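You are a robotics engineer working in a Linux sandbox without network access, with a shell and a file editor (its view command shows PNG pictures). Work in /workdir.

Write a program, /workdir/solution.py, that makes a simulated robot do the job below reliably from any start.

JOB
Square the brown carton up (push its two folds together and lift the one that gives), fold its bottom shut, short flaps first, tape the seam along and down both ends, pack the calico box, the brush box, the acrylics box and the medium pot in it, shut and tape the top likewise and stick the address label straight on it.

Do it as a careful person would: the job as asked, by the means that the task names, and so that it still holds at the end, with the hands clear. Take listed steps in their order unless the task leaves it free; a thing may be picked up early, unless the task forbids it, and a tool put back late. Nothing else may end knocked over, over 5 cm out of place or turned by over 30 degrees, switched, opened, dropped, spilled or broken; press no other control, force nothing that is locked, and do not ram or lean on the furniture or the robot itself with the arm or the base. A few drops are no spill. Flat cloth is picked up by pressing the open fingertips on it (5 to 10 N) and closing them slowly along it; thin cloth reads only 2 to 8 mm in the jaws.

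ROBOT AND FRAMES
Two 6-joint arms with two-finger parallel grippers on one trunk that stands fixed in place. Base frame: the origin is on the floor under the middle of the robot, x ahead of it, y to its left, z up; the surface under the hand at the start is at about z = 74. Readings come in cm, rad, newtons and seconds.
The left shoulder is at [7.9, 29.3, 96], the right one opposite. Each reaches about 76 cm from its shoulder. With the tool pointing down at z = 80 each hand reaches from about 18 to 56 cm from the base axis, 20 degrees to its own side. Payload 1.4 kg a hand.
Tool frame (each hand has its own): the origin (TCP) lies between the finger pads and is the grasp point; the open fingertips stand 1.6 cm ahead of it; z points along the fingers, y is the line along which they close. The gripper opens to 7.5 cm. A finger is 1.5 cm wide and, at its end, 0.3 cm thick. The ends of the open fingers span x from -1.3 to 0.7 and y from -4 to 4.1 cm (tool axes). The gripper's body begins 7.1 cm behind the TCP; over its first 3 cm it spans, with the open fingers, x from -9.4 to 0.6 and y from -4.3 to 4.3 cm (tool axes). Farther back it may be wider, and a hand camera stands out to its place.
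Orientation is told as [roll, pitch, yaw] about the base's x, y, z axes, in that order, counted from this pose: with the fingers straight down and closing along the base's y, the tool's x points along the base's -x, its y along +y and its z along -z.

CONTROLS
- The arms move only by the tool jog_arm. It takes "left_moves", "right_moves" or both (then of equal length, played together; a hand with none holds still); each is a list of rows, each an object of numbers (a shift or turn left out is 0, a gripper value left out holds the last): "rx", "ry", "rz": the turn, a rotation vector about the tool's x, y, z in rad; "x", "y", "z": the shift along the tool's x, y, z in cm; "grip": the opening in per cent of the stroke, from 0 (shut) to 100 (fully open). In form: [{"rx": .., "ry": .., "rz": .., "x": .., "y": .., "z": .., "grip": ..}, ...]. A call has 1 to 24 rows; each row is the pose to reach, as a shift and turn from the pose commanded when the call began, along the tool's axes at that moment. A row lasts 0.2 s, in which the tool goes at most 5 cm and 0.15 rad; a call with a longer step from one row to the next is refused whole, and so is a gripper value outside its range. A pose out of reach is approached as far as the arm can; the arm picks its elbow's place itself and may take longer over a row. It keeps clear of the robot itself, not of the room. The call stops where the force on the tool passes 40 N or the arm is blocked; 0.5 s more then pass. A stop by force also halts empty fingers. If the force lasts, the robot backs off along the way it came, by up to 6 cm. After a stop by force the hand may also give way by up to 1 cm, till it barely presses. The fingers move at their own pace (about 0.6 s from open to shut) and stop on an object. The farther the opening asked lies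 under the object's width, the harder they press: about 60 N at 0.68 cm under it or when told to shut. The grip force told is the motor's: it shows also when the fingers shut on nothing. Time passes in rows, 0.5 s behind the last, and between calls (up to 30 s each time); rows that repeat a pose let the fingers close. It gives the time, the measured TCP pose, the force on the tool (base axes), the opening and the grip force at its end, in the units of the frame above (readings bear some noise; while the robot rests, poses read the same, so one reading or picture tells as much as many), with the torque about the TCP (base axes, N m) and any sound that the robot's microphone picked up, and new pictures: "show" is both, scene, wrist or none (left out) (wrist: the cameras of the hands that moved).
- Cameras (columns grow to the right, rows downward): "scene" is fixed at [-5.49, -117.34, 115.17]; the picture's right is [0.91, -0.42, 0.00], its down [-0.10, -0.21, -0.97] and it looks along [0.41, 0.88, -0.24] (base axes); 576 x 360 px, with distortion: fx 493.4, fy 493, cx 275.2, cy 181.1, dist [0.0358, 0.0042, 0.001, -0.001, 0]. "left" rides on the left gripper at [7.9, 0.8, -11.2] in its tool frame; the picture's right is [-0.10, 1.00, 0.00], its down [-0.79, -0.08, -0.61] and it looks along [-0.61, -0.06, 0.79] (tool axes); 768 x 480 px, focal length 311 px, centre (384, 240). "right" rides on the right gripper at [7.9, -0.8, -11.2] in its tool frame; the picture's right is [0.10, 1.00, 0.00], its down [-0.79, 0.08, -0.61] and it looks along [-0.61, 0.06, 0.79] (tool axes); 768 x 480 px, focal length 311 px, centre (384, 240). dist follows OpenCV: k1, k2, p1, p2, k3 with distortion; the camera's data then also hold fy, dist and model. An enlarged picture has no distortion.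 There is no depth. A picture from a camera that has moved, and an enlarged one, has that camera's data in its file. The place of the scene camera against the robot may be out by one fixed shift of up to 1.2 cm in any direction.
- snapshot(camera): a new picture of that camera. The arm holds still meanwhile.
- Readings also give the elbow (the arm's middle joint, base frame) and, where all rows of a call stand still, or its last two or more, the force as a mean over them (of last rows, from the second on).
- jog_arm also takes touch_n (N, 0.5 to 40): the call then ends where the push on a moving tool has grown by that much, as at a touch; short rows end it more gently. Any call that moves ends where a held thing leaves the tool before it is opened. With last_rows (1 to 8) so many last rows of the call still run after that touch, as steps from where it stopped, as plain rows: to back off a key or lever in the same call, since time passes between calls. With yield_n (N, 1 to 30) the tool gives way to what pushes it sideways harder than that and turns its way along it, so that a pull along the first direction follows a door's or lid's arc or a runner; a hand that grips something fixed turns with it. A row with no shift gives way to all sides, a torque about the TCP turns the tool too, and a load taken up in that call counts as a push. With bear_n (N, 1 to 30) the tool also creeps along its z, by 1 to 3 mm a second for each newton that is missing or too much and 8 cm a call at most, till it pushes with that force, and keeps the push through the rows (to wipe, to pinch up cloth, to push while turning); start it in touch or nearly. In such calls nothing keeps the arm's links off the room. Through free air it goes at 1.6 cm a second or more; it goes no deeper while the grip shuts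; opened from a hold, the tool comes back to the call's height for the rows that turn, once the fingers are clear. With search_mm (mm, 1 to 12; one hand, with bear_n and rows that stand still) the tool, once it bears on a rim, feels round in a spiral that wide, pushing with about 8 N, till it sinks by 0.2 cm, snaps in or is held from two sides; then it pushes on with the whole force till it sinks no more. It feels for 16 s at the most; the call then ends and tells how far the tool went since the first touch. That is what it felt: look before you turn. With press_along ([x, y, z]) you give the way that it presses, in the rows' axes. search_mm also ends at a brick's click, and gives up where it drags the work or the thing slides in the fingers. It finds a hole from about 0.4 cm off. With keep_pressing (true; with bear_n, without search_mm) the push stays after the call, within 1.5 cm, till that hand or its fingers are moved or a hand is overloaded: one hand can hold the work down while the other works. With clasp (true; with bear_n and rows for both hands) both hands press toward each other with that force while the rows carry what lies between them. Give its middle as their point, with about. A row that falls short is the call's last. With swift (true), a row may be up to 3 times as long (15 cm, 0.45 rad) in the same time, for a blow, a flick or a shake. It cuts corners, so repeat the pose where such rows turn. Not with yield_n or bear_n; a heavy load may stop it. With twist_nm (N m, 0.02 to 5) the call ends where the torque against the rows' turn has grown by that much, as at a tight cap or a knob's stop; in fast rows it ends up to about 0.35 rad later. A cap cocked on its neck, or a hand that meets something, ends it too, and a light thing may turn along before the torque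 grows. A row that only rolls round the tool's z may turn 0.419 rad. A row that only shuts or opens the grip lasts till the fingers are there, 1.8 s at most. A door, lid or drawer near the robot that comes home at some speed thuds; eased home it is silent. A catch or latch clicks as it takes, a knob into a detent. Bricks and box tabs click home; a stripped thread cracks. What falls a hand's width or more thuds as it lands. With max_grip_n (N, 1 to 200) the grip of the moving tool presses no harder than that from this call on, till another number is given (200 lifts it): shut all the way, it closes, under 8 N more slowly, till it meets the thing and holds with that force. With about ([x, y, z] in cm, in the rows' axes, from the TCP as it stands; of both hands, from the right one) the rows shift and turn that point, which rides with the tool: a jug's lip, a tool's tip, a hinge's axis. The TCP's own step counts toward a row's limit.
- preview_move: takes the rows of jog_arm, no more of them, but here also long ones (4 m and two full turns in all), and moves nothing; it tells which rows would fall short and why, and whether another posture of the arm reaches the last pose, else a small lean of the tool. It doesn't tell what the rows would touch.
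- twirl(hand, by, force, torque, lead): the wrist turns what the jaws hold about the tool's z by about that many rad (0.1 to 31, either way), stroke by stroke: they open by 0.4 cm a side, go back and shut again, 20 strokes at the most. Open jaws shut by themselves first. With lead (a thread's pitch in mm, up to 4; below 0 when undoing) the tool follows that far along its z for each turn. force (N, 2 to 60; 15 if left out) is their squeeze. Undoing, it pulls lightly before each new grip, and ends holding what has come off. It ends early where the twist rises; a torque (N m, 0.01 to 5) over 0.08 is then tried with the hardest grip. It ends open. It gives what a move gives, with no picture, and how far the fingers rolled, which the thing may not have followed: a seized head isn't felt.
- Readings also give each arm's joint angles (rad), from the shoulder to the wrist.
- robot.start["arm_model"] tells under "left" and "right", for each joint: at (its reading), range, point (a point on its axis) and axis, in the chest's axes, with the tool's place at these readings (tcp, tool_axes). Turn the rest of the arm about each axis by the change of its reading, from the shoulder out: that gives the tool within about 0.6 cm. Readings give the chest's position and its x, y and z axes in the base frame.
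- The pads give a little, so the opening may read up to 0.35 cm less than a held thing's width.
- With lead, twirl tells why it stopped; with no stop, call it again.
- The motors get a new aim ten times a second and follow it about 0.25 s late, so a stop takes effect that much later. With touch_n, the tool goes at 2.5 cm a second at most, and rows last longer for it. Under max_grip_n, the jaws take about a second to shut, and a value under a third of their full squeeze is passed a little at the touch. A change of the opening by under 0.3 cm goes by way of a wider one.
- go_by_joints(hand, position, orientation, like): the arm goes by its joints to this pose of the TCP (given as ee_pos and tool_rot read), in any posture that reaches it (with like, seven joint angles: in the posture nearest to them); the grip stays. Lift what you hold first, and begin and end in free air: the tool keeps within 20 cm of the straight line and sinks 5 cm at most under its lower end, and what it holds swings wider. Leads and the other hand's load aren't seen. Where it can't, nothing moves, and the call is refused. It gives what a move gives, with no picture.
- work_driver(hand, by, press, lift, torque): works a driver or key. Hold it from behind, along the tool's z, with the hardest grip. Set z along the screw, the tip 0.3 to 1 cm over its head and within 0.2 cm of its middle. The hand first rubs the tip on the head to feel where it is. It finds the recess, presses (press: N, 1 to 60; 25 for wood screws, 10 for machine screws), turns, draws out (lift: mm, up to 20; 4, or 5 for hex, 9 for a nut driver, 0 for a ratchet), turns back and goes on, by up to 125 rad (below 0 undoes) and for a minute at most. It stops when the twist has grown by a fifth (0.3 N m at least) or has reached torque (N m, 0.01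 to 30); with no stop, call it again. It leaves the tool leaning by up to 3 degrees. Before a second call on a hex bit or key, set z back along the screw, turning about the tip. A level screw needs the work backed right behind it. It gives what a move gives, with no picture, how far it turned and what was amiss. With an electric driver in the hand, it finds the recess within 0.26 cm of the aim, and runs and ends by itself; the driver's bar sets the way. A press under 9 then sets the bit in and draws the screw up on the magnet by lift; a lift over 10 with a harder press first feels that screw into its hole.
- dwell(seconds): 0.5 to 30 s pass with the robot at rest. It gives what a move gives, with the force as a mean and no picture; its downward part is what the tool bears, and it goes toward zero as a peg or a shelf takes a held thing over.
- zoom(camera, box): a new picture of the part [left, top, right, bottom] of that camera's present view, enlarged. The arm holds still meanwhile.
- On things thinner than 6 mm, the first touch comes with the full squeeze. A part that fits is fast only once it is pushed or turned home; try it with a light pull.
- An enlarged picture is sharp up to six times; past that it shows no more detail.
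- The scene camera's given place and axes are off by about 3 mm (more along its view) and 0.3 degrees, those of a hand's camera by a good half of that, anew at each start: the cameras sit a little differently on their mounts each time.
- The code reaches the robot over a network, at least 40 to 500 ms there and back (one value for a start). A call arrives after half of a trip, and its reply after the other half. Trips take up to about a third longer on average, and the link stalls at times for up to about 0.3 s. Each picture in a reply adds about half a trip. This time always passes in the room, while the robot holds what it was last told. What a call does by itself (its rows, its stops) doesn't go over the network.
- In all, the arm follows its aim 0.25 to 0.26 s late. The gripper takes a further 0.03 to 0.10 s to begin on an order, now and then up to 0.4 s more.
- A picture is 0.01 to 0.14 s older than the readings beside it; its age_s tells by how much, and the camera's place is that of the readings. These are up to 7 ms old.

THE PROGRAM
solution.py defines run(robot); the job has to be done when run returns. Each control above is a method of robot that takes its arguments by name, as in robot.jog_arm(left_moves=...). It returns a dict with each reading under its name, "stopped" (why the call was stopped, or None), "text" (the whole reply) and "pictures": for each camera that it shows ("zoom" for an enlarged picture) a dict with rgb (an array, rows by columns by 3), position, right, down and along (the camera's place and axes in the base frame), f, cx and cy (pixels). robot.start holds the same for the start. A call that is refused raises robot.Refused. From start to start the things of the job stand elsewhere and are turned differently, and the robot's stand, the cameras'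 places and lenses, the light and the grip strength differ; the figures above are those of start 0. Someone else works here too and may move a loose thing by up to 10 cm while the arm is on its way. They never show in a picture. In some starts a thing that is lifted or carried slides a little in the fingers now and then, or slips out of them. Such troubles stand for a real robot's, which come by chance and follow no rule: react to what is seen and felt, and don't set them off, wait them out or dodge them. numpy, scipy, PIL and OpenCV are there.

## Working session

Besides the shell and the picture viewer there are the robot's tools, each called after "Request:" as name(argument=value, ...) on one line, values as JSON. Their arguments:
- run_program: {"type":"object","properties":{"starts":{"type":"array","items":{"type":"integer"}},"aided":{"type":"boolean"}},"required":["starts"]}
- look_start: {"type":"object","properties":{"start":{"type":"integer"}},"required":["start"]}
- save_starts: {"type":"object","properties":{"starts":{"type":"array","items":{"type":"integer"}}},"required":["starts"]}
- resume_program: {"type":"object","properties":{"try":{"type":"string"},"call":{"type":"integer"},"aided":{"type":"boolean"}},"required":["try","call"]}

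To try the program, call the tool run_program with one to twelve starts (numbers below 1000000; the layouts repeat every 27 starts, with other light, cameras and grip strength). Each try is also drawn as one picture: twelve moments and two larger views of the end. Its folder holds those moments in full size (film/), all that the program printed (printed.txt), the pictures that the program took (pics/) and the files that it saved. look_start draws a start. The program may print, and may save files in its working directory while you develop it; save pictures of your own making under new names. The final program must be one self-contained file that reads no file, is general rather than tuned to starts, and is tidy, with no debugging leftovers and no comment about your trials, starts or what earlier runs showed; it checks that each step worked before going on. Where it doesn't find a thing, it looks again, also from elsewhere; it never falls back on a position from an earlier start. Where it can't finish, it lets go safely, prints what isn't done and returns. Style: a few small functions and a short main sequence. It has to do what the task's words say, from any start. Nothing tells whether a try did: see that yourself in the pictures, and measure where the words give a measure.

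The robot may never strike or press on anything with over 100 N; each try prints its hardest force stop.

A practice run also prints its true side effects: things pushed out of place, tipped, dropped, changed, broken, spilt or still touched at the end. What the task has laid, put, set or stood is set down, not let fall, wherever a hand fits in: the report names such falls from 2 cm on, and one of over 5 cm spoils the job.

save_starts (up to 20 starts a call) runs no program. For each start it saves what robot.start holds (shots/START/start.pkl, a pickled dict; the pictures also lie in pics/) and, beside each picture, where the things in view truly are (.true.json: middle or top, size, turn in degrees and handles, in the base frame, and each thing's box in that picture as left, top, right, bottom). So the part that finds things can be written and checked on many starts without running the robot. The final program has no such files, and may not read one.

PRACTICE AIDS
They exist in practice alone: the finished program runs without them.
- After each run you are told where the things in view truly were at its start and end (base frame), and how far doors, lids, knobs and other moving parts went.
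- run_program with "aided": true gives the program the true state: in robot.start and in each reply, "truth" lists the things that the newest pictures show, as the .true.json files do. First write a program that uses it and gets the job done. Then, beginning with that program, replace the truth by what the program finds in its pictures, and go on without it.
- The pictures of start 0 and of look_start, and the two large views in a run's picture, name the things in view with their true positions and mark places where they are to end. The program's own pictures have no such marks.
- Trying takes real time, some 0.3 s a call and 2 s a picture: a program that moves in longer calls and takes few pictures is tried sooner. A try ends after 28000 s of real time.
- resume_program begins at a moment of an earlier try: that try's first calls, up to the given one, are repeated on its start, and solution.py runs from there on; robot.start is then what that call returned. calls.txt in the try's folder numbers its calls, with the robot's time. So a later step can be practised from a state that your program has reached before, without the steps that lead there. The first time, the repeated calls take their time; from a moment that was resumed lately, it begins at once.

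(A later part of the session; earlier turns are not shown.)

```bash
cd /workdir && wc -l src/*.py && cat src/g_square.py
```

```text
   437 src/a_core.py
   163 src/b_calib.py
    20 src/c_survey.py
   144 src/d_see.py
   187 src/e_things.py
   186 src/f_bench.py
   258 src/g_square.py
   371 src/h_close.py
   137 src/i_pack.py
    39 src/j_main.py
   136 src/z_dev.py
  2078 total


# ---------------------------------------------------------------- squaring the carton up

def space(xs, ys, at=(0, 0, 0)):
    return Thing('space', [], [block(xs, ys, (0, 9))], values=at)


def relay(bench):
    """Where the left hand lays things down for the right one."""
    return space((-22, -15), (-2, 15), bench.stand)


def pinning(y, z):
    """The left fingertips over the lying carton's lowest flap, from the middle of its lower wall."""
    return hand_at([-1.5, y, z], [0.55, 0.7, -0.8], [-1, 0, 0])


def make_room(bench):
    """Choose where the carton is to be squared and where it is to stand, and move the goods out of the way."""
    def room_from_body(place):
        return min(place[0], 47) + min(bench.rig.left.body_room(on_table(*place) @ shift(-7.5) @ pinning(-14, 2)), 3)
    fixtures = [bench.label, bench.gun]
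    mats = bench.places(space((-27, 19), (-7, 13)), (47.5, -22.5, -78), range(-48, 7, 6), fixtures)
    bench.mat = max(itertools.islice(mats, 200), key=room_from_body, default=None)
    bench.site = next(bench.places(space((-6, 16), (-7, 12)), (45.7, -15, -42), [0], [bench.label]), None)
    require(bench.mat is not None and bench.site is not None, 'there is no room to work')
    kept = [space((-22.5, 19), (-12.3, 12.3), values) for values in (bench.mat, bench.carton.values[:3])]
    kept.append(space((-13, 17), (-12.3, 12.3), bench.stand))
    for thing in bench.goods:
        if min(room.distance(apply(thing.pose, thing.foot())) for room in kept) < 0.3:
            set_aside(bench, thing, kept + [relay(bench)])


def at_fold(arm, C, point, squeeze=0.0, lift=0.0, tilt=0.0):
    """Shut fingertips beside a point of the lying carton, and their push."""
    along = [tilt + 0.18 - 0.1 * arm.side, 0.25, -1]
    T = C @ shift(0.3 * arm.side) @ hand_at(point, along, [0, -1, 0])
    return arm.within_reach(T, 0.5), C[:3, :3] @ [-arm.side * squeeze, 0, lift]


def at_folds(rig, *stages):
    """Both hands' ways through stages of (carton's pose, distance from its fold, height, squeeze, lift)."""
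    return [[at_fold(arm, C, [arm.side * (18.5 + off), -1, z], *push) for C, off, z, *push in stages]
            for arm in rig.arms.values()]


def span(rig):
    return np.linalg.norm(apply(rig.left.pose, TIP) - apply(rig.right.pose, TIP))


def touch_folds(bench):
    """Take the flat carton between the fingertips; tells whether it is between them."""
    rig, C = bench.rig, bench.carton.pose
    bench.travel(*(way[0][0] for way in at_folds(rig, (C, 1.8, 2.5))), jaws=(0, 0))
    rig.move(*at_folds(rig, (C, 1.8, 0.3), (C, 1.7, 0.3, 0, -2), (C, 1.6, 0.3, 0, -4), (C, 0, 0.3, 3, -4),
                       (C, 0, 0.3, 7, -5)), speed=3.5)
    return span(rig) > 36.3


def slide_flat(bench, place):
    """Slide the flat carton between the fingertips to a place."""
    rig, C, goal = bench.rig, bench.carton.pose, on_table(*place)
    if touch_folds(bench):
        beyond = 1.6 / np.dot(gap(C, goal), [1, 0.2])   # the soft arms trail
        rig.move(*at_folds(rig, *((blend(C, goal, s), 0, 0.3, 6, -2) for s in np.linspace(0, 1 + beyond, 5))), speed=8)
        bench.carton.values[:3], C = place, goal
    rig.move(*at_folds(rig, (C, 0, 0.5), (C, 1, 1), (C, 1.5, 3)))


def right_fold(angle, y):
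    """Where the right fold is, from the middle of the lower wall, when the walls stand at an angle."""
    return np.array([11, y, 0.3]) + 15 * toward(0, -angle)


def push_folds(bench, peak):
    """Push the two folds together, and lift the right one as it gives."""
    rig, B = bench.rig, bench.carton.pose @ shift(-7.5)

    def follow(*steps):
        stop, push = [], []
        for angle, force in steps:
            fold = right_fold(angle, -1)
            stop.append(at_fold(rig.left, B, [-11, -1, 0.3], 0.6 * force, -12, max(angle - 45, 0) / 120))
            squeeze, _, down = force * unit(fold - [-11, -1, 0.3])
            push.append(at_fold(rig.right, B, fold - 0.55 * UP, squeeze, -down))
        return rig.move(stop, push, speed=8)
    if touch_folds(bench):
        follow((2, 9), (2, 18))
        follow((6, peak), (20, peak - 5), (30, 16), (45, 11)); say('45','l','r')
        if span(rig) < 36.3:
            follow((60, 8), (75, 6), (90, 5), (75, 4), (60, 3), (40, 0))
        else:
            follow((20, 8), (2, 6), (2, 0))
    rig.move([at_fold(rig.left, B, [-11 - z / 2, -1, 0.3 + z]) for z in (0, 4)],
             [at_fold(rig.right, B, [x, -1, 9]) for x in (25, 27)])
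    bench.carton.values[:4] = *apply(B, [5.8, 0, 0])[:2], heading(B[:3, 0]), 40


def set_walls(bench, seconds):
    """Pin the carton down by a flap and hold its walls far past square, so that they spring back to square."""
    rig, carton = bench.rig, bench.carton
    angle = carton.values[3]
    B = carton.pose @ shift(-7.5 * np.cos(np.radians(angle)))

    def pin(y, z, press=0):
        return B @ pinning(y, z), -press * UP

    def wall(a, off=0.5):
        return at_fold(rig.right, B, right_fold(a, -3) - 2.5 * toward(0, -max(a, 90)) + [off, 0, 0], tilt=-a / 300)
    bench.visit(rig.left, pin(-14, 2)[0], 0)
    rig.move([pin(-10, 1.8), pin(-10, 0.8), pin(-10, 0.9, 9)], speed=8)
    bench.visit(rig.right, wall(angle, 2.5)[0], 0)
    rig.move(right=[wall(a) for a in np.linspace(angle, 139, 11)], speed=10); say('over','l','r')
    rig.robot.dwell(seconds=seconds)
    rig.move(right=[wall(a) for a in np.linspace(130, 80, 5)] + [wall(80, 2)], speed=12)
    rig.move([pin(-10, 0.8), pin(-10.5, 2.5), pin(-14, 3)], speed=8)
    carton.values[:4] = *B[:2, 3], carton.values[2], 90
    bench.travel(right=PARK['right'])


def square_up(bench):
    carton = bench.carton
    for attempt in range(7):
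        C = bench.locate(carton, carton.forms() if attempt else [])
        angle = carton.values[3]
        if angle > 86:
            return
        if angle > 20:
            set_walls(bench, 6)
        elif not close(C, on_table(*bench.mat), 3, 8):
            slide_flat(bench, bench.mat)
        else:
            push_folds(bench, 26 + attempt)
    raise Unfinished('the carton does not come square')


PIVOTS = {BOTTOM_UP: (0, -3.6, 1.2), ON_ITS_SIDE: (0, -1.3, 1.7)}   # its weight does not swing it past the turn


def clasp(axis, roll, off=0.0, aside=0.0, force=0.0):
    """Both hands' stages for holding the carton by its ends: two left fingers can roll it on one right finger."""
    left = shift(-11.35 - off) @ turn('x', roll) @ hand_at(FREE, toward(0, 37), -UP, [-1, 0, 1.6])
    right = hand_at([11.35, -aside, 0], [-0.42, 0.75, -0.5], [-0.2, -0.5, -0.75], EDGE + [0, 4.05, 0])
    return (axis @ left, force * axis[:3, 0]), (axis @ right, -force * axis[:3, 0])


def in_step(*pairs):
    return map(list, zip(*pairs))


def lift_carton(bench, pivot, roll, by=0):
    """Clasp the carton at a pivot, roll its upper side away from the robot just over the table, and set it down."""
    rig, carton, form = bench.rig, bench.carton, bench.carton.values[3:].copy()
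    start = carton.axle(pivot)
    corners = apply(inv(start) @ carton.pose, carton.bulk()[0])
    bench.travel(*(T for T, _ in clasp(start, roll, 2.2, 6)), jaws=(6.5, 1))
    rig.move(*clasp(start, roll, 2))
    rig.settle(*HANDS, tries=1)
    rig.move(*in_step(clasp(start, roll), clasp(start, roll, force=8)), speed=4, grips=dict(right=[1, 7.5, 7.5])); say('clasp','l','r')
    require(max(rig.left.lag, rig.right.lag) < 2.2, 'the carton is not clasped')
    carton.values[3:] = carton.form_in(carton.stance % 4 + 1) if by else form
    carton.values[:3] = bench.stand
    end, last = carton.axle(apply(turn('x', -by), pivot)), roll - by

    def under_way(share):
        axis = blend(start, end, share)
        axis[2, 3] = TABLE + 0.5 + by / 90 - apply(turn('x', -by * share), corners)[:, 2].min()
        return clasp(axis, roll - by * share, force=8)
    rig.move(*in_step(*map(under_way, np.linspace(0, 1, 10)), clasp(end, last, force=8)), speed=8); say('down','l','r')
    rig.move(*in_step(clasp(end, last), clasp(end, last, 2), clasp(end, last, 2.2, 9)), speed=6,
             grips=dict(right=[7.5, 7.5, 1, 1, 1]))
    bench.locate(carton, [form])


HIGH_UP = -4, 5.3, 35   # a hold on a long flap that passes over the upright near flap


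def pinch_flap(bench, T):
    rig = bench.rig
    bench.visit(rig.left, T @ shift(z=-7), 4.5)
    rig.move(T, speed=10)
    rig.grip(25, left=0); say(f'pinch {rig.left.width}','l')
    require(rig.left.width > 0.1, 'the long flap is not between the fingers')


def release_flap(bench):
    rig = bench.rig
    rig.grip(left=4.5)
    rig.move(rig.left.fk(rig.left.goal) @ shift(z=-7))
    bench.locate(bench.carton)


def drag_carton(bench):
    """Draw the carton by a long flap to where it is to stand."""
    rig, carton = bench.rig, bench.carton
    grasp = inv(carton.pose) @ astride(carton, LEFT, carton.flaps[LEFT], *HIGH_UP)
    pinch_flap(bench, carton.pose @ grasp)
    carton.values[:3] = bench.stand
    rig.move(carton.pose @ grasp, speed=7)
    rig.settle('left'); say('dragged','l')
    release_flap(bench)


def next_lift(bench, turning):
    """Give the carton a quarter turn; or set it on its stand, also where the left hand lacks the room for a turn."""
    carton = bench.carton
    pivot = PIVOTS.get(carton.stance, (0, -1.3, 0))
    hand = clasp(carton.axle(pivot), 35, 3)[0][0]
    if carton.stance == FLAT and bench.label.distance(apply(hand, hull(6.5))) < 2:
        lift_carton(bench, (0, 0, 3.5), 35)
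    elif turning and (on_stand(bench) or bench.rig.left.body_room(hand) > 5.5):
        lift_carton(bench, pivot, 35, 90)
    else:
        lift_carton(bench, (0, 2, 1), 0)


def on_stand(bench):
    return close(bench.carton.pose, on_table(*bench.stand), 2.5, 7)


def stand_carton(bench, stance):
    """Bring the carton into a stance on the place where it is to stand."""
    carton = bench.carton
    for _ in range(8):
        if carton.stance == stance and on_stand(bench):
            return
        if carton.stance == stance and carton.flaps[LEFT] < 70:
            drag_carton(bench)
        else:
            next_lift(bench, carton.stance != stance)
    raise Unfinished('the carton does not stand as it should')


def find_bottom(bench):
    """The half-shut carton has much the same outline in all stances: see from which edge the tape runs down its end."""
    carton, above = bench.carton, bench.view
    near = bench.look_at(bench.rig.left, apply(carton.pose, [-11, 0, 8]), 38, 40, carton.values[2] - 8)
    for turns in (0, 3, 1, 2):
        twin, stance = copy.copy(carton), (carton.stance - 1 + turns) % 4 + 1
        twin.values = np.r_[carton.values[:3], carton.form_in(stance)]
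        if not turns or twin.find([near, above], 8):
            bottom = twin.body(twin.values) @ turn('x', 0 if stance == BOTTOM_UP else 180) @ shift(z=4.8)
            near.info = 'carton', twin.values.copy(), stance, True; keep('bottom',near); print('strip',stance,[round(100*tape_contrast(near, bottom, -11.35, z)) for z in (-2.7, -3.7, -4.7)])
            if min(tape_contrast(near, bottom, -11.35, z) for z in (-2.7, -3.7, -4.7)) > 0.15 or G.get('dry'):
                carton.values = twin.values
                return
    raise Unfinished('the taped bottom is not to be seen')


def turn_over(bench):
    for _ in range(8):
        if bench.carton.stance != BOTTOM_UP:
            find_bottom(bench)
        if bench.carton.stance == UPRIGHT:
            return
        next_lift(bench, True)
    raise Unfinished('the carton does not turn over')
```

```bash
cd /workdir && cat src/h_close.py
```

```text
# ---------------------------------------------------------------- folding and taping

def on_flap(side, angle, up, along=0.0, out=0.35):
    """A point by a flap, from the middle of the carton's mouth."""
    hinge = shift(7.5) if side % 2 else shift(11, 0, -0.4)
    return apply(turn('z', 90 * side) @ hinge @ turn('y', -angle), [out, along, up])


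def edge_at(point, bearing, dip, back=0.0):
    """The fingers' straight edge on a point, so far back from their tips."""
    return hand_at(point, toward(bearing, dip), -UP, EDGE - back * UP)


def astride(carton, side, angle, x=-7.7, up=4.8, dip=18):
    """The jaws on both faces of a long flap."""
    sign = 2 - side
    return carton.mouth @ shift(y=7.5 * sign) @ turn('x', sign * angle) @ edge_at([x, sign * 0.17, up], 0, dip)


def against(carton, side, angle):
    """The push that folds a flap to an angle; on a long flap it also pins the carton down in the end."""
    force = np.clip((angle - min(carton.flaps[side], 60)) / 5, 0, 4.3) + side % 2 * np.interp(angle, [60, 90], [0, 4.5])
    return force * toward(carton.values[2] + 90 * side + 180, min(angle, 90))


def right_tips(carton, point, dip=63, camera_side=175):
    """The right fingertips at a point by the carton's mouth, the hand leaning across it."""
    return carton.mouth @ hand_at(point, toward(153 - dip, dip), toward(camera_side, 0), EDGE)


def on_far_flap(carton, angle, dip=63):
    lever = np.interp(angle, [0, 30, 60, 90], [5.8, 6.4, 6.3, 5.3])   # a short one lets the soft wrist slide off
    return right_tips(carton, on_flap(FAR, angle, lever, dip / 17.5, 0.5), dip), against(carton, FAR, angle)


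def on_right_flap(carton, angle, out=0.5):
    lever = np.interp(angle, [60, 90], [6.2, 4.9])
    return right_tips(carton, on_flap(RIGHT, angle, lever, 5.5, out), 82, 207), against(carton, RIGHT, angle)


def splay_long_flaps(bench):
    """Bend both long flaps a little outward, so that the short ones pass between them."""
    rig, carton, outward = bench.rig, bench.carton, 2.5 * bench.carton.pose[:3, 1]
    left = [astride(carton, LEFT, angle, *HIGH_UP) for angle in (carton.flaps[LEFT], -10, -3)]
    inside, outside = (on_right_flap(carton, angle, -0.3)[0] for angle in (carton.flaps[RIGHT] + 22, -13))
    pinch_flap(bench, left[0])
    rig.move((left[0], -4 * UP), hold=0)
    bench.visit(rig.right, inside, 0); say('inside','l','r')
    rig.move((left[1], outward - 4 * UP), (outside, -outward), speed=4, hold=3); say('splay','l','r')
    rig.move((left[2], FREE), (inside, FREE), speed=5); say('back','l','r')
    carton.jammed = False
    release_flap(bench)


def check_folded(bench, arm):
    bench.carton.jammed = arm.lag > 2.5
    require(not bench.carton.jammed, 'a short flap does not fold')


def crease_far_flap(bench):
    """Bend the far short flap in with the right hand, while two left fingers back the carton and keep it square."""
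    rig, carton, rest = bench.rig, bench.carton, bench.carton.flaps[FAR]
    back = carton.mouth @ hand_at([-11.35, 2.5, -1], toward(0, 30), -UP)
    bench.travel(back @ shift(z=-3), on_far_flap(carton, rest - 22)[0], jaws=(7.5, 0))
    rig.settle(*HANDS, tries=1)
    rig.move(back, on_far_flap(carton, rest)[0], speed=6, hold=0)
    way = [on_far_flap(carton, angle) for angle in np.linspace(rest, 112, 12)[1:]]
    rig.move(rig.left.bracing(way, 0.9), way, speed=5, hold=3); say('far','l','r')
    check_folded(bench, rig.right)
    rig.move([(back @ shift(z=-3), FREE)] * 2, lift_off(rig.right, 6), hold=0)
    carton.flaps[FAR] = 60


def fold_short_flaps(bench):
    """Fold the near flap with the left jaws astride the right long one, the right hand backing; then the far flap."""
    rig, carton = bench.rig, bench.carton
    way = [(carton.mouth @ shift(*on_flap(NEAR, angle, 4.8, 4, 0.6)) @ turn('x', -carton.flaps[RIGHT] / 2)
            @ edge_at([0, -3.25, 0], angle / 10 - 4, 30), against(carton, NEAR, angle))
           for angle in (-25, *range(-5, 96, 10))]
    bench.travel(way[0][0], right_tips(carton, [13.3, -3, -1.5], 75, 190), jaws=(6.5, 0))
    rig.move(way[1], right_tips(carton, [11.5, -3, -1.5], 75, 190), speed=6); say('back','l','r')
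    rig.move(way[2:], rig.right.bracing(way[2:], 0.9), speed=6); say('near','l','r')
    check_folded(bench, rig.left)
    bench.visit(rig.right, on_far_flap(carton, 45, 82)[0], 0)
    rig.move(right=[on_far_flap(carton, angle, 82) for angle in (60, 75, 95)], speed=8); say('both','l','r')


def roll_right_flap(bench):
    """Roll the left hand over the finger that holds the near flap, so that the other one bends the right flap in."""
    rig, carton = bench.rig, bench.carton

    def fork(roll, width, tip=(-6.8, -5.7, 0.2), dip=24, press=4.5):
        """Upright, the inner fingertip has to keep out of the gap beside the near flap."""
        return carton.mouth @ shift(*tip) @ turn('x', -roll) @ edge_at([0, -width / 2, 0], 0, dip), -press * UP
    rig.move(fork(12, 5.7), speed=7, grips=dict(left=5.7), hold=0); say('fork','l')
    rig.move([fork(*step) for step in np.linspace((16, 5.3), (64, 0.2), 10)], speed=7, grips=dict(left=[5.3, 0.2])); say(f'roll {rig.left.width}','l','r')
    rig.move([fork(64, 2.5, press=1), fork(57, 5, (-6.6, -2.7, 2), 0, 0)], speed=7, grips=dict(left=[1.5, 5]), hold=0); say('tip','l')
    rig.move([fork(30, 5, tip, 14, 0) for tip in ((-7.7, -1.4, 2.7), (-14, -1.4, 2.7), (-14, -1.4, 9))], speed=9, hold=0); say('off','l')
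    rig.move(right=lift_off(rig.right, 7), speed=10); say('free')
    carton.flaps[[FAR, NEAR, RIGHT]] = 82, 82, 24


def crease_long_flap(bench, side, press):
    """Bend the long flap in the left jaws so far that it stays half shut, and let go of it."""
    rig, carton = bench.rig, bench.carton
    rig.move([(astride(carton, side, angle), -press * UP) for angle in np.linspace(carton.flaps[side], 78, 14)], speed=8); say('77','l','r')
    rig.move([(astride(carton, side, angle), FREE) for angle in range(70, 39, -5)], speed=8)
    rig.grip(left=4.5); say('open','l')
    rig.move([astride(carton, side, 40, -14), shift(z=6) @ astride(carton, side, 10, -14)], hold=0); say('off','l')
    carton.flaps[side] = 40


def crease_right_flap(bench):
    """Take the right long flap high up, draw the carton back to its stand by it, and crease it."""
    carton = bench.carton
    require(short_flaps_in(carton), 'the right flap does not stay over the short ones')
    pinch_flap(bench, astride(carton, RIGHT, carton.flaps[RIGHT]))
    carton.values[:3] = bench.stand
    crease_long_flap(bench, RIGHT, 4.5)


def short_flaps_in(carton):
    return np.all(carton.flaps[[FAR, NEAR, RIGHT]] > [65, 65, 17])


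def held_shut(bench, arm, flaps):
    """Check that a hand's fingertips rest on the right long flap, and that this lies level."""
    carton = bench.carton
    carton.flaps[:] = flaps
    bench.locate(carton, looks=2)
    tip = apply(inv(carton.mouth) @ arm.pose, EDGE); print('   tip',_v(tip))
    require(np.all(np.abs(tip - [0, -3.2, 0.35]) < [10, 3.7, 1]) and carton.flaps[RIGHT] > 75, 'the flaps are not held shut')


def press_right_flap(bench, rest):
    """Press the right long flap shut against the left hand's hold on the carton."""
    rig, carton = bench.rig, bench.carton
    bench.visit(rig.right, on_right_flap(carton, rest, 2.2)[0], 0)
    way = [on_right_flap(carton, angle) for angle in np.linspace(rest, 92, 6)[1:]]
    rig.move(rig.left.bracing(way), way, speed=6); say('first','l','r')


def fold_long_flaps(bench):
    """Hold the carton by its left long flap and press the right one shut; then crease the left one."""
    rig, carton, flaps = bench.rig, bench.carton, bench.carton.flaps
    require(flaps[RIGHT] > 27, 'the right flap springs open again')
    pinch_flap(bench, astride(carton, LEFT, flaps[LEFT]))
    rig.move((astride(carton, LEFT, flaps[LEFT]), -5 * UP), hold=0)
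    press_right_flap(bench, flaps[RIGHT])
    crease_long_flap(bench, LEFT, 2.5)
    carton.creased = carton.stance
    held_shut(bench, rig.right, (90, 40, 90, 90))


def fold_flaps(bench):
    """Bend in those of the four flaps that are not bent in yet."""
    carton = bench.carton
    if carton.jammed:
        splay_long_flaps(bench)
    if carton.flaps[FAR] < 50:
        crease_far_flap(bench)
    if not short_flaps_in(carton):
        fold_short_flaps(bench)
        roll_right_flap(bench)
        bench.locate(carton, carton.forms()[2:3])
    if carton.flaps[RIGHT] < 34:
        crease_right_flap(bench)
        bench.locate(carton)
    fold_long_flaps(bench)


def bar_long_flaps(bench):
    """Press the left long flap shut with the left fingers laid across both, and take the right hand off."""
    rig, K = bench.rig, bench.carton.mouth

    def bar(angle, press=0, above=0):
        bearing = np.interp(angle, [35, 80], [-50, -72])
        return K @ edge_at(on_flap(LEFT, angle, 7.5) + above * UP, bearing, 8, 2.4), -press * UP
    bench.visit(rig.left, bar(33, 0, 3)[0], 1)
    rig.move([bar(33, 0, 1), bar(45), bar(52, 4)], speed=6, hold=0); say('52','l')
    if rig.right in rig.free_arms():
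        press_right_flap(bench, 50)
    rig.move([bar(60, 5), bar(70, 5), bar(80, 8), bar(90, 8)], speed=6); say('90','l','r')
    rig.move(right=lift_off(rig.right, 4))
    held_shut(bench, rig.left, 90)


def swivel_needed(bench, place):
    """By how much the tape gun has to be turned at a place for the right hand to reach its handle."""
    gun = bench.gun
    for by in sorted(range(-72, 73, 8), key=abs):
        if bench.holds(gun, on_table(*gun.swivelled(place, by)), [bench.rig.right], gun.styles()):
            return by + 15 * np.sign(by)
    raise Unfinished('the tape gun is out of reach')


def swivel_gun(bench, by):
    """Turn the tape gun where it lies, with the fingertips at the end of its handle."""
    rig, gun, side = bench.rig, bench.gun, np.sign(by)

    def peg(share, off, z):
        point = apply(on_table(*gun.swivelled(gun.values, share * by)), [-13, side * off - 1.7, z])
        outward = heading(point - rig.right.base)
        return hand_at(point, toward(outward, 48), toward(outward - 90 * side, 0))
    bench.visit(rig.right, peg(0, 4.8, 7), 0)
    rig.move(right=[peg(0, 4.8, 2), *(peg(s, 2, 2) for s in np.linspace(0, 1, 5)), peg(1, 4.8, 2), peg(1, 4.8, 7)], speed=7)
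    gun.values = gun.swivelled(gun.values, by)
    bench.locate(gun)


def ready_gun(bench):
    """Lay the tape gun so that the right hand can take it the way that it tapes; gives that grasp."""
    gun, arm = bench.gun, bench.rig.right
    grasp, kept = gun.grasp(180, 0, 20), [space((-12, 21), (-20, 8), bench.stand)] + bench.others(gun)
    if arm.ik(bench.locate(gun) @ grasp)[1] < -0.03:
        if by := swivel_needed(bench, gun.values):
            swivel_gun(bench, by)
        places = bench.places(gun, (58, -50, 48), range(-12, 25, 6), kept)
        require(carry(bench, gun, (place for place in places if reaches(arm, on_table(*place) @ grasp))),
                'the tape gun cannot be laid ready')
    return grasp


def take_gun(bench):
    """Take the tape gun for taping, and see how it sits in the hand."""
    gun, arm = bench.gun, bench.rig.right
    for _ in range(3):
        grasp = ready_gun(bench)
        with contextlib.suppress(Unfinished):
            take(bench, gun, arm, grasp)
            arm.hold(gun, inv(gun.pose) @ arm.pose)
            if gun.stays(bench.rig.look('right')):
                return
            let_go(bench.rig, arm, 3)
    raise Unfinished('the tape gun cannot be taken')


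def put_gun_back(bench):
    gun, place = bench.gun, bench.gun_place
    if not close(bench.locate(gun), on_table(*place), 2.5, 12):
        if by := swivel_needed(bench, gun.values):
            swivel_gun(bench, by)
        by = swivel_needed(bench, place)
        carry(bench, gun, bench.places(gun, gun.swivelled(place, by), (0, -8, 8), bench.others(gun), 0.5))
        if by:
            swivel_gun(bench, wrap(place[2] - gun.values[2]))
    require(close(gun.pose, on_table(*place), 4, 22), 'the tape gun is not back in its place')


class Roller:
    """Leads the roller of the held tape gun: x runs along the seam, z is the height over it."""

    def __init__(self, bench):
        self.rig, self.arm, self.grasp = bench.rig, bench.rig.right, bench.rig.right.grasp
        self.K = bench.carton.mouth @ shift(0, 0.3, 0.35)   # the gun's weight bends the wrist aside
        self.arm.tip = apply(inv(self.grasp), Gun.ROLLER)

    @property
    def place(self):
        return apply(inv(self.K) @ self.arm.pose, self.arm.tip)[::2]

    def stage(self, x, z, tilt, push_x=0.0, push_z=0.0):
        away = np.interp(x, [-12.3, -10.5], [8, 0])   # from the left elbow
        T = self.K @ shift(x, 0, z) @ turn('x', 90 + away) @ turn('z', tilt - 90) @ shift(*-Gun.ROLLER)
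        return T @ self.grasp, self.K[:3, :3] @ [push_x, 0, push_z]

    def roll(self, *steps, braced=False, speed=3, hold=0):
        """Take the roller through steps; a bracing left hand pushes back."""
        way = [self.stage(*step) for step in steps]
        self.rig.move(self.rig.left.bracing(way) if braced else None, way, speed=speed, hold=hold); say(_v(steps[-1]),'r')
        return self.place

    def roll_to(self, x, z, tilt, push_x=0.0, push_z=0.0, **options):
        """Bring the roller to a place, making up for the soft arm's lag; pressed on, it does not roll back."""
        aim, pressed = np.array([x, z], float), np.abs([push_x, push_z]) > 1
        ahead = aim - self.place
        for _ in range(4):
            lag = (x, z) - self.roll((*aim, tilt, push_x, push_z), hold=1, **options)
            require(np.abs(lag).max() < 2.2, 'the tape gun ran off the carton')
            lag *= ~pressed & ((lag * ahead > 0) | ~pressed.any())
            if np.abs(lag).max() < 0.5:
                break
            aim += 0.6 * lag
        return self.place

    def up_far_end(self):
        self.roll((17, -5, 10), (14.5, -5, 8), speed=10)
        self.roll((12.6, -5, 5))
        wall = self.roll_to(12.7, -5, 5, -5, braced=True)[0]
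        self.roll_to(wall, -0.8, 5, -5, braced=True)
        self.roll((wall, -0.8, 5), (wall, 2.4, 2), braced=True)
        self.K = self.K @ shift(wall - 12.65)

    def along_seam(self):
        self.roll_to(8.9, 2.3, 0)
        x, top = self.roll((9, 1, 0), hold=2)
        top = self.roll((x, top, 0, -0.3, -7), hold=2)[1]
        top = self.roll_to(5.7, top, 10, -0.5, -7)[1]
        self.rig.move(lift_off(self.rig.left, 4) + [self.K @ edge_at([0, 9, 3], -68, 33)])
        for x, tilt in ((-2, 25), (-7.5, 38), (-9.6, 42)):
            top = self.roll_to(x, top, tilt, -0.8, -7.5, speed=4)[1]
        return top

    def brace(self):
        """Pin the carton with the left hand against the roller's push, as hard as the arm allows."""
        T = self.K @ edge_at([1, 4.5, 0], -62, 37)
        self.rig.move([shift(z=2) @ T, T, (T, -8 * UP)], speed=8, hold=0)
        for press in (11.5, 10.5, 9.5, 8.5):
            self.rig.move((T, self.K[:3, :3] @ [-0.24 * press, 0, -press]), speed=8); say('brace','l')
            if not self.rig.reply['stopped']:
                break

    def down_near_end(self, top):
        self.roll((*self.place, 42), (-11.5, top + 0.3, 45), (-13.5, top, 47))
        self.brace()
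        self.roll_to(-13.8, -2, 47)
        wall = self.roll((-12.5, -2.2, 47), hold=2)[0]
        wall = self.roll_to(wall, -1.7, 47, 6)[0]
        self.roll_to(wall, -5.6, 47, 6); shot('down',self.K[:3,3],18)
        self.roll((wall, -5.3, 47, 2), (wall - 0.4, -5.3, 28, 2), (wall - 2.4, -5, 28), speed=4)


def run_tape(bench):
    """Roll the tape up the far end, along the seam and down the near end, and cut it there."""
    rig, arm, roller = bench.rig, bench.rig.right, Roller(bench)
    rig.move(right=lift_off(arm, 6), speed=10)
    clear = arm.posture(shift(z=15) @ arm.fk(arm.goal)) * [1, 1, 1, 1, 1, 0] - [0.2, 0, 0, 0, 0, 0]
    rig.swing(right=clear, hold=0)
    rig.swing(right=roller.stage(24, 4, 10)[0], hold=0)
    with contextlib.suppress(Unfinished):
        roller.up_far_end()
        roller.down_near_end(roller.along_seam())
    x, z = roller.place
    rig.move(lift_off(rig.left, 5), [(arm.pose, FREE), roller.stage(1.08 * x, 6, 20 - 0.7 * x)], speed=10)
    bench.travel(PARK['left'])
    roller.roll((16, 6, 25), (24, 4, 10), speed=18)
    rig.swing(right=clear, hold=0)
    rig.swing(right=shift(z=6) @ bench.gun.pose @ roller.grasp, over=19.5, hold=0)
    require(arm.load, 'the tape gun slipped out of the fingers')


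def taped(bench):
    """Look at the seam and at both ends; tells whether all marks on them are under tape."""
    rig, carton = bench.rig, bench.carton
    bench.locate(carton)
    K, above = carton.mouth, bench.view
    far, near = (bench.look_at(arm, apply(K, [x, 0, -3]), distance, 40, carton.values[2] + bearing)
                 for arm, x, distance, bearing in ((rig.right, 17, 28, 115), (rig.left, -11, 35, -8)))
    seam = [max(tape_contrast(view, K, x) for view in (above, near, far)) for x in np.linspace(-9.8, 9.4, 12)]
    shaded = [tape_contrast(far, K, 11.35, z) for z in (-1.7, -3.2)]
    lit = [tape_contrast(near, K, -11.35, z) for z in (-1.7, -3.2, -4.7)]
    print('tape',_v(np.array(seam+shaded+lit)*100,0)); far.info = near.info = 'carton', carton.values.copy(), carton.stance, True; keep('end',far); keep('endl',near)
    return min(seam) > 0.33 and min(lit) > 0.15 and min(shaded) > 0.05 or G.get('dry')


def close_carton(bench, stance):
    """Stand the carton with an open end up, fold that shut and tape it."""
    creased = bench.carton.creased == stance
    if creased and taped(bench):
        return
    stand_carton(bench, stance)
    ready_gun(bench); checkpoint(f'stand{stance}')
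    if not creased:
        fold_flaps(bench)
    bar_long_flaps(bench); checkpoint(f'fold{stance}')
    take_gun(bench)
    run_tape(bench)
    put_down(bench, bench.rig.right, bench.gun.values)
    require(taped(bench), 'the tape does not cover the seam and both ends')
```

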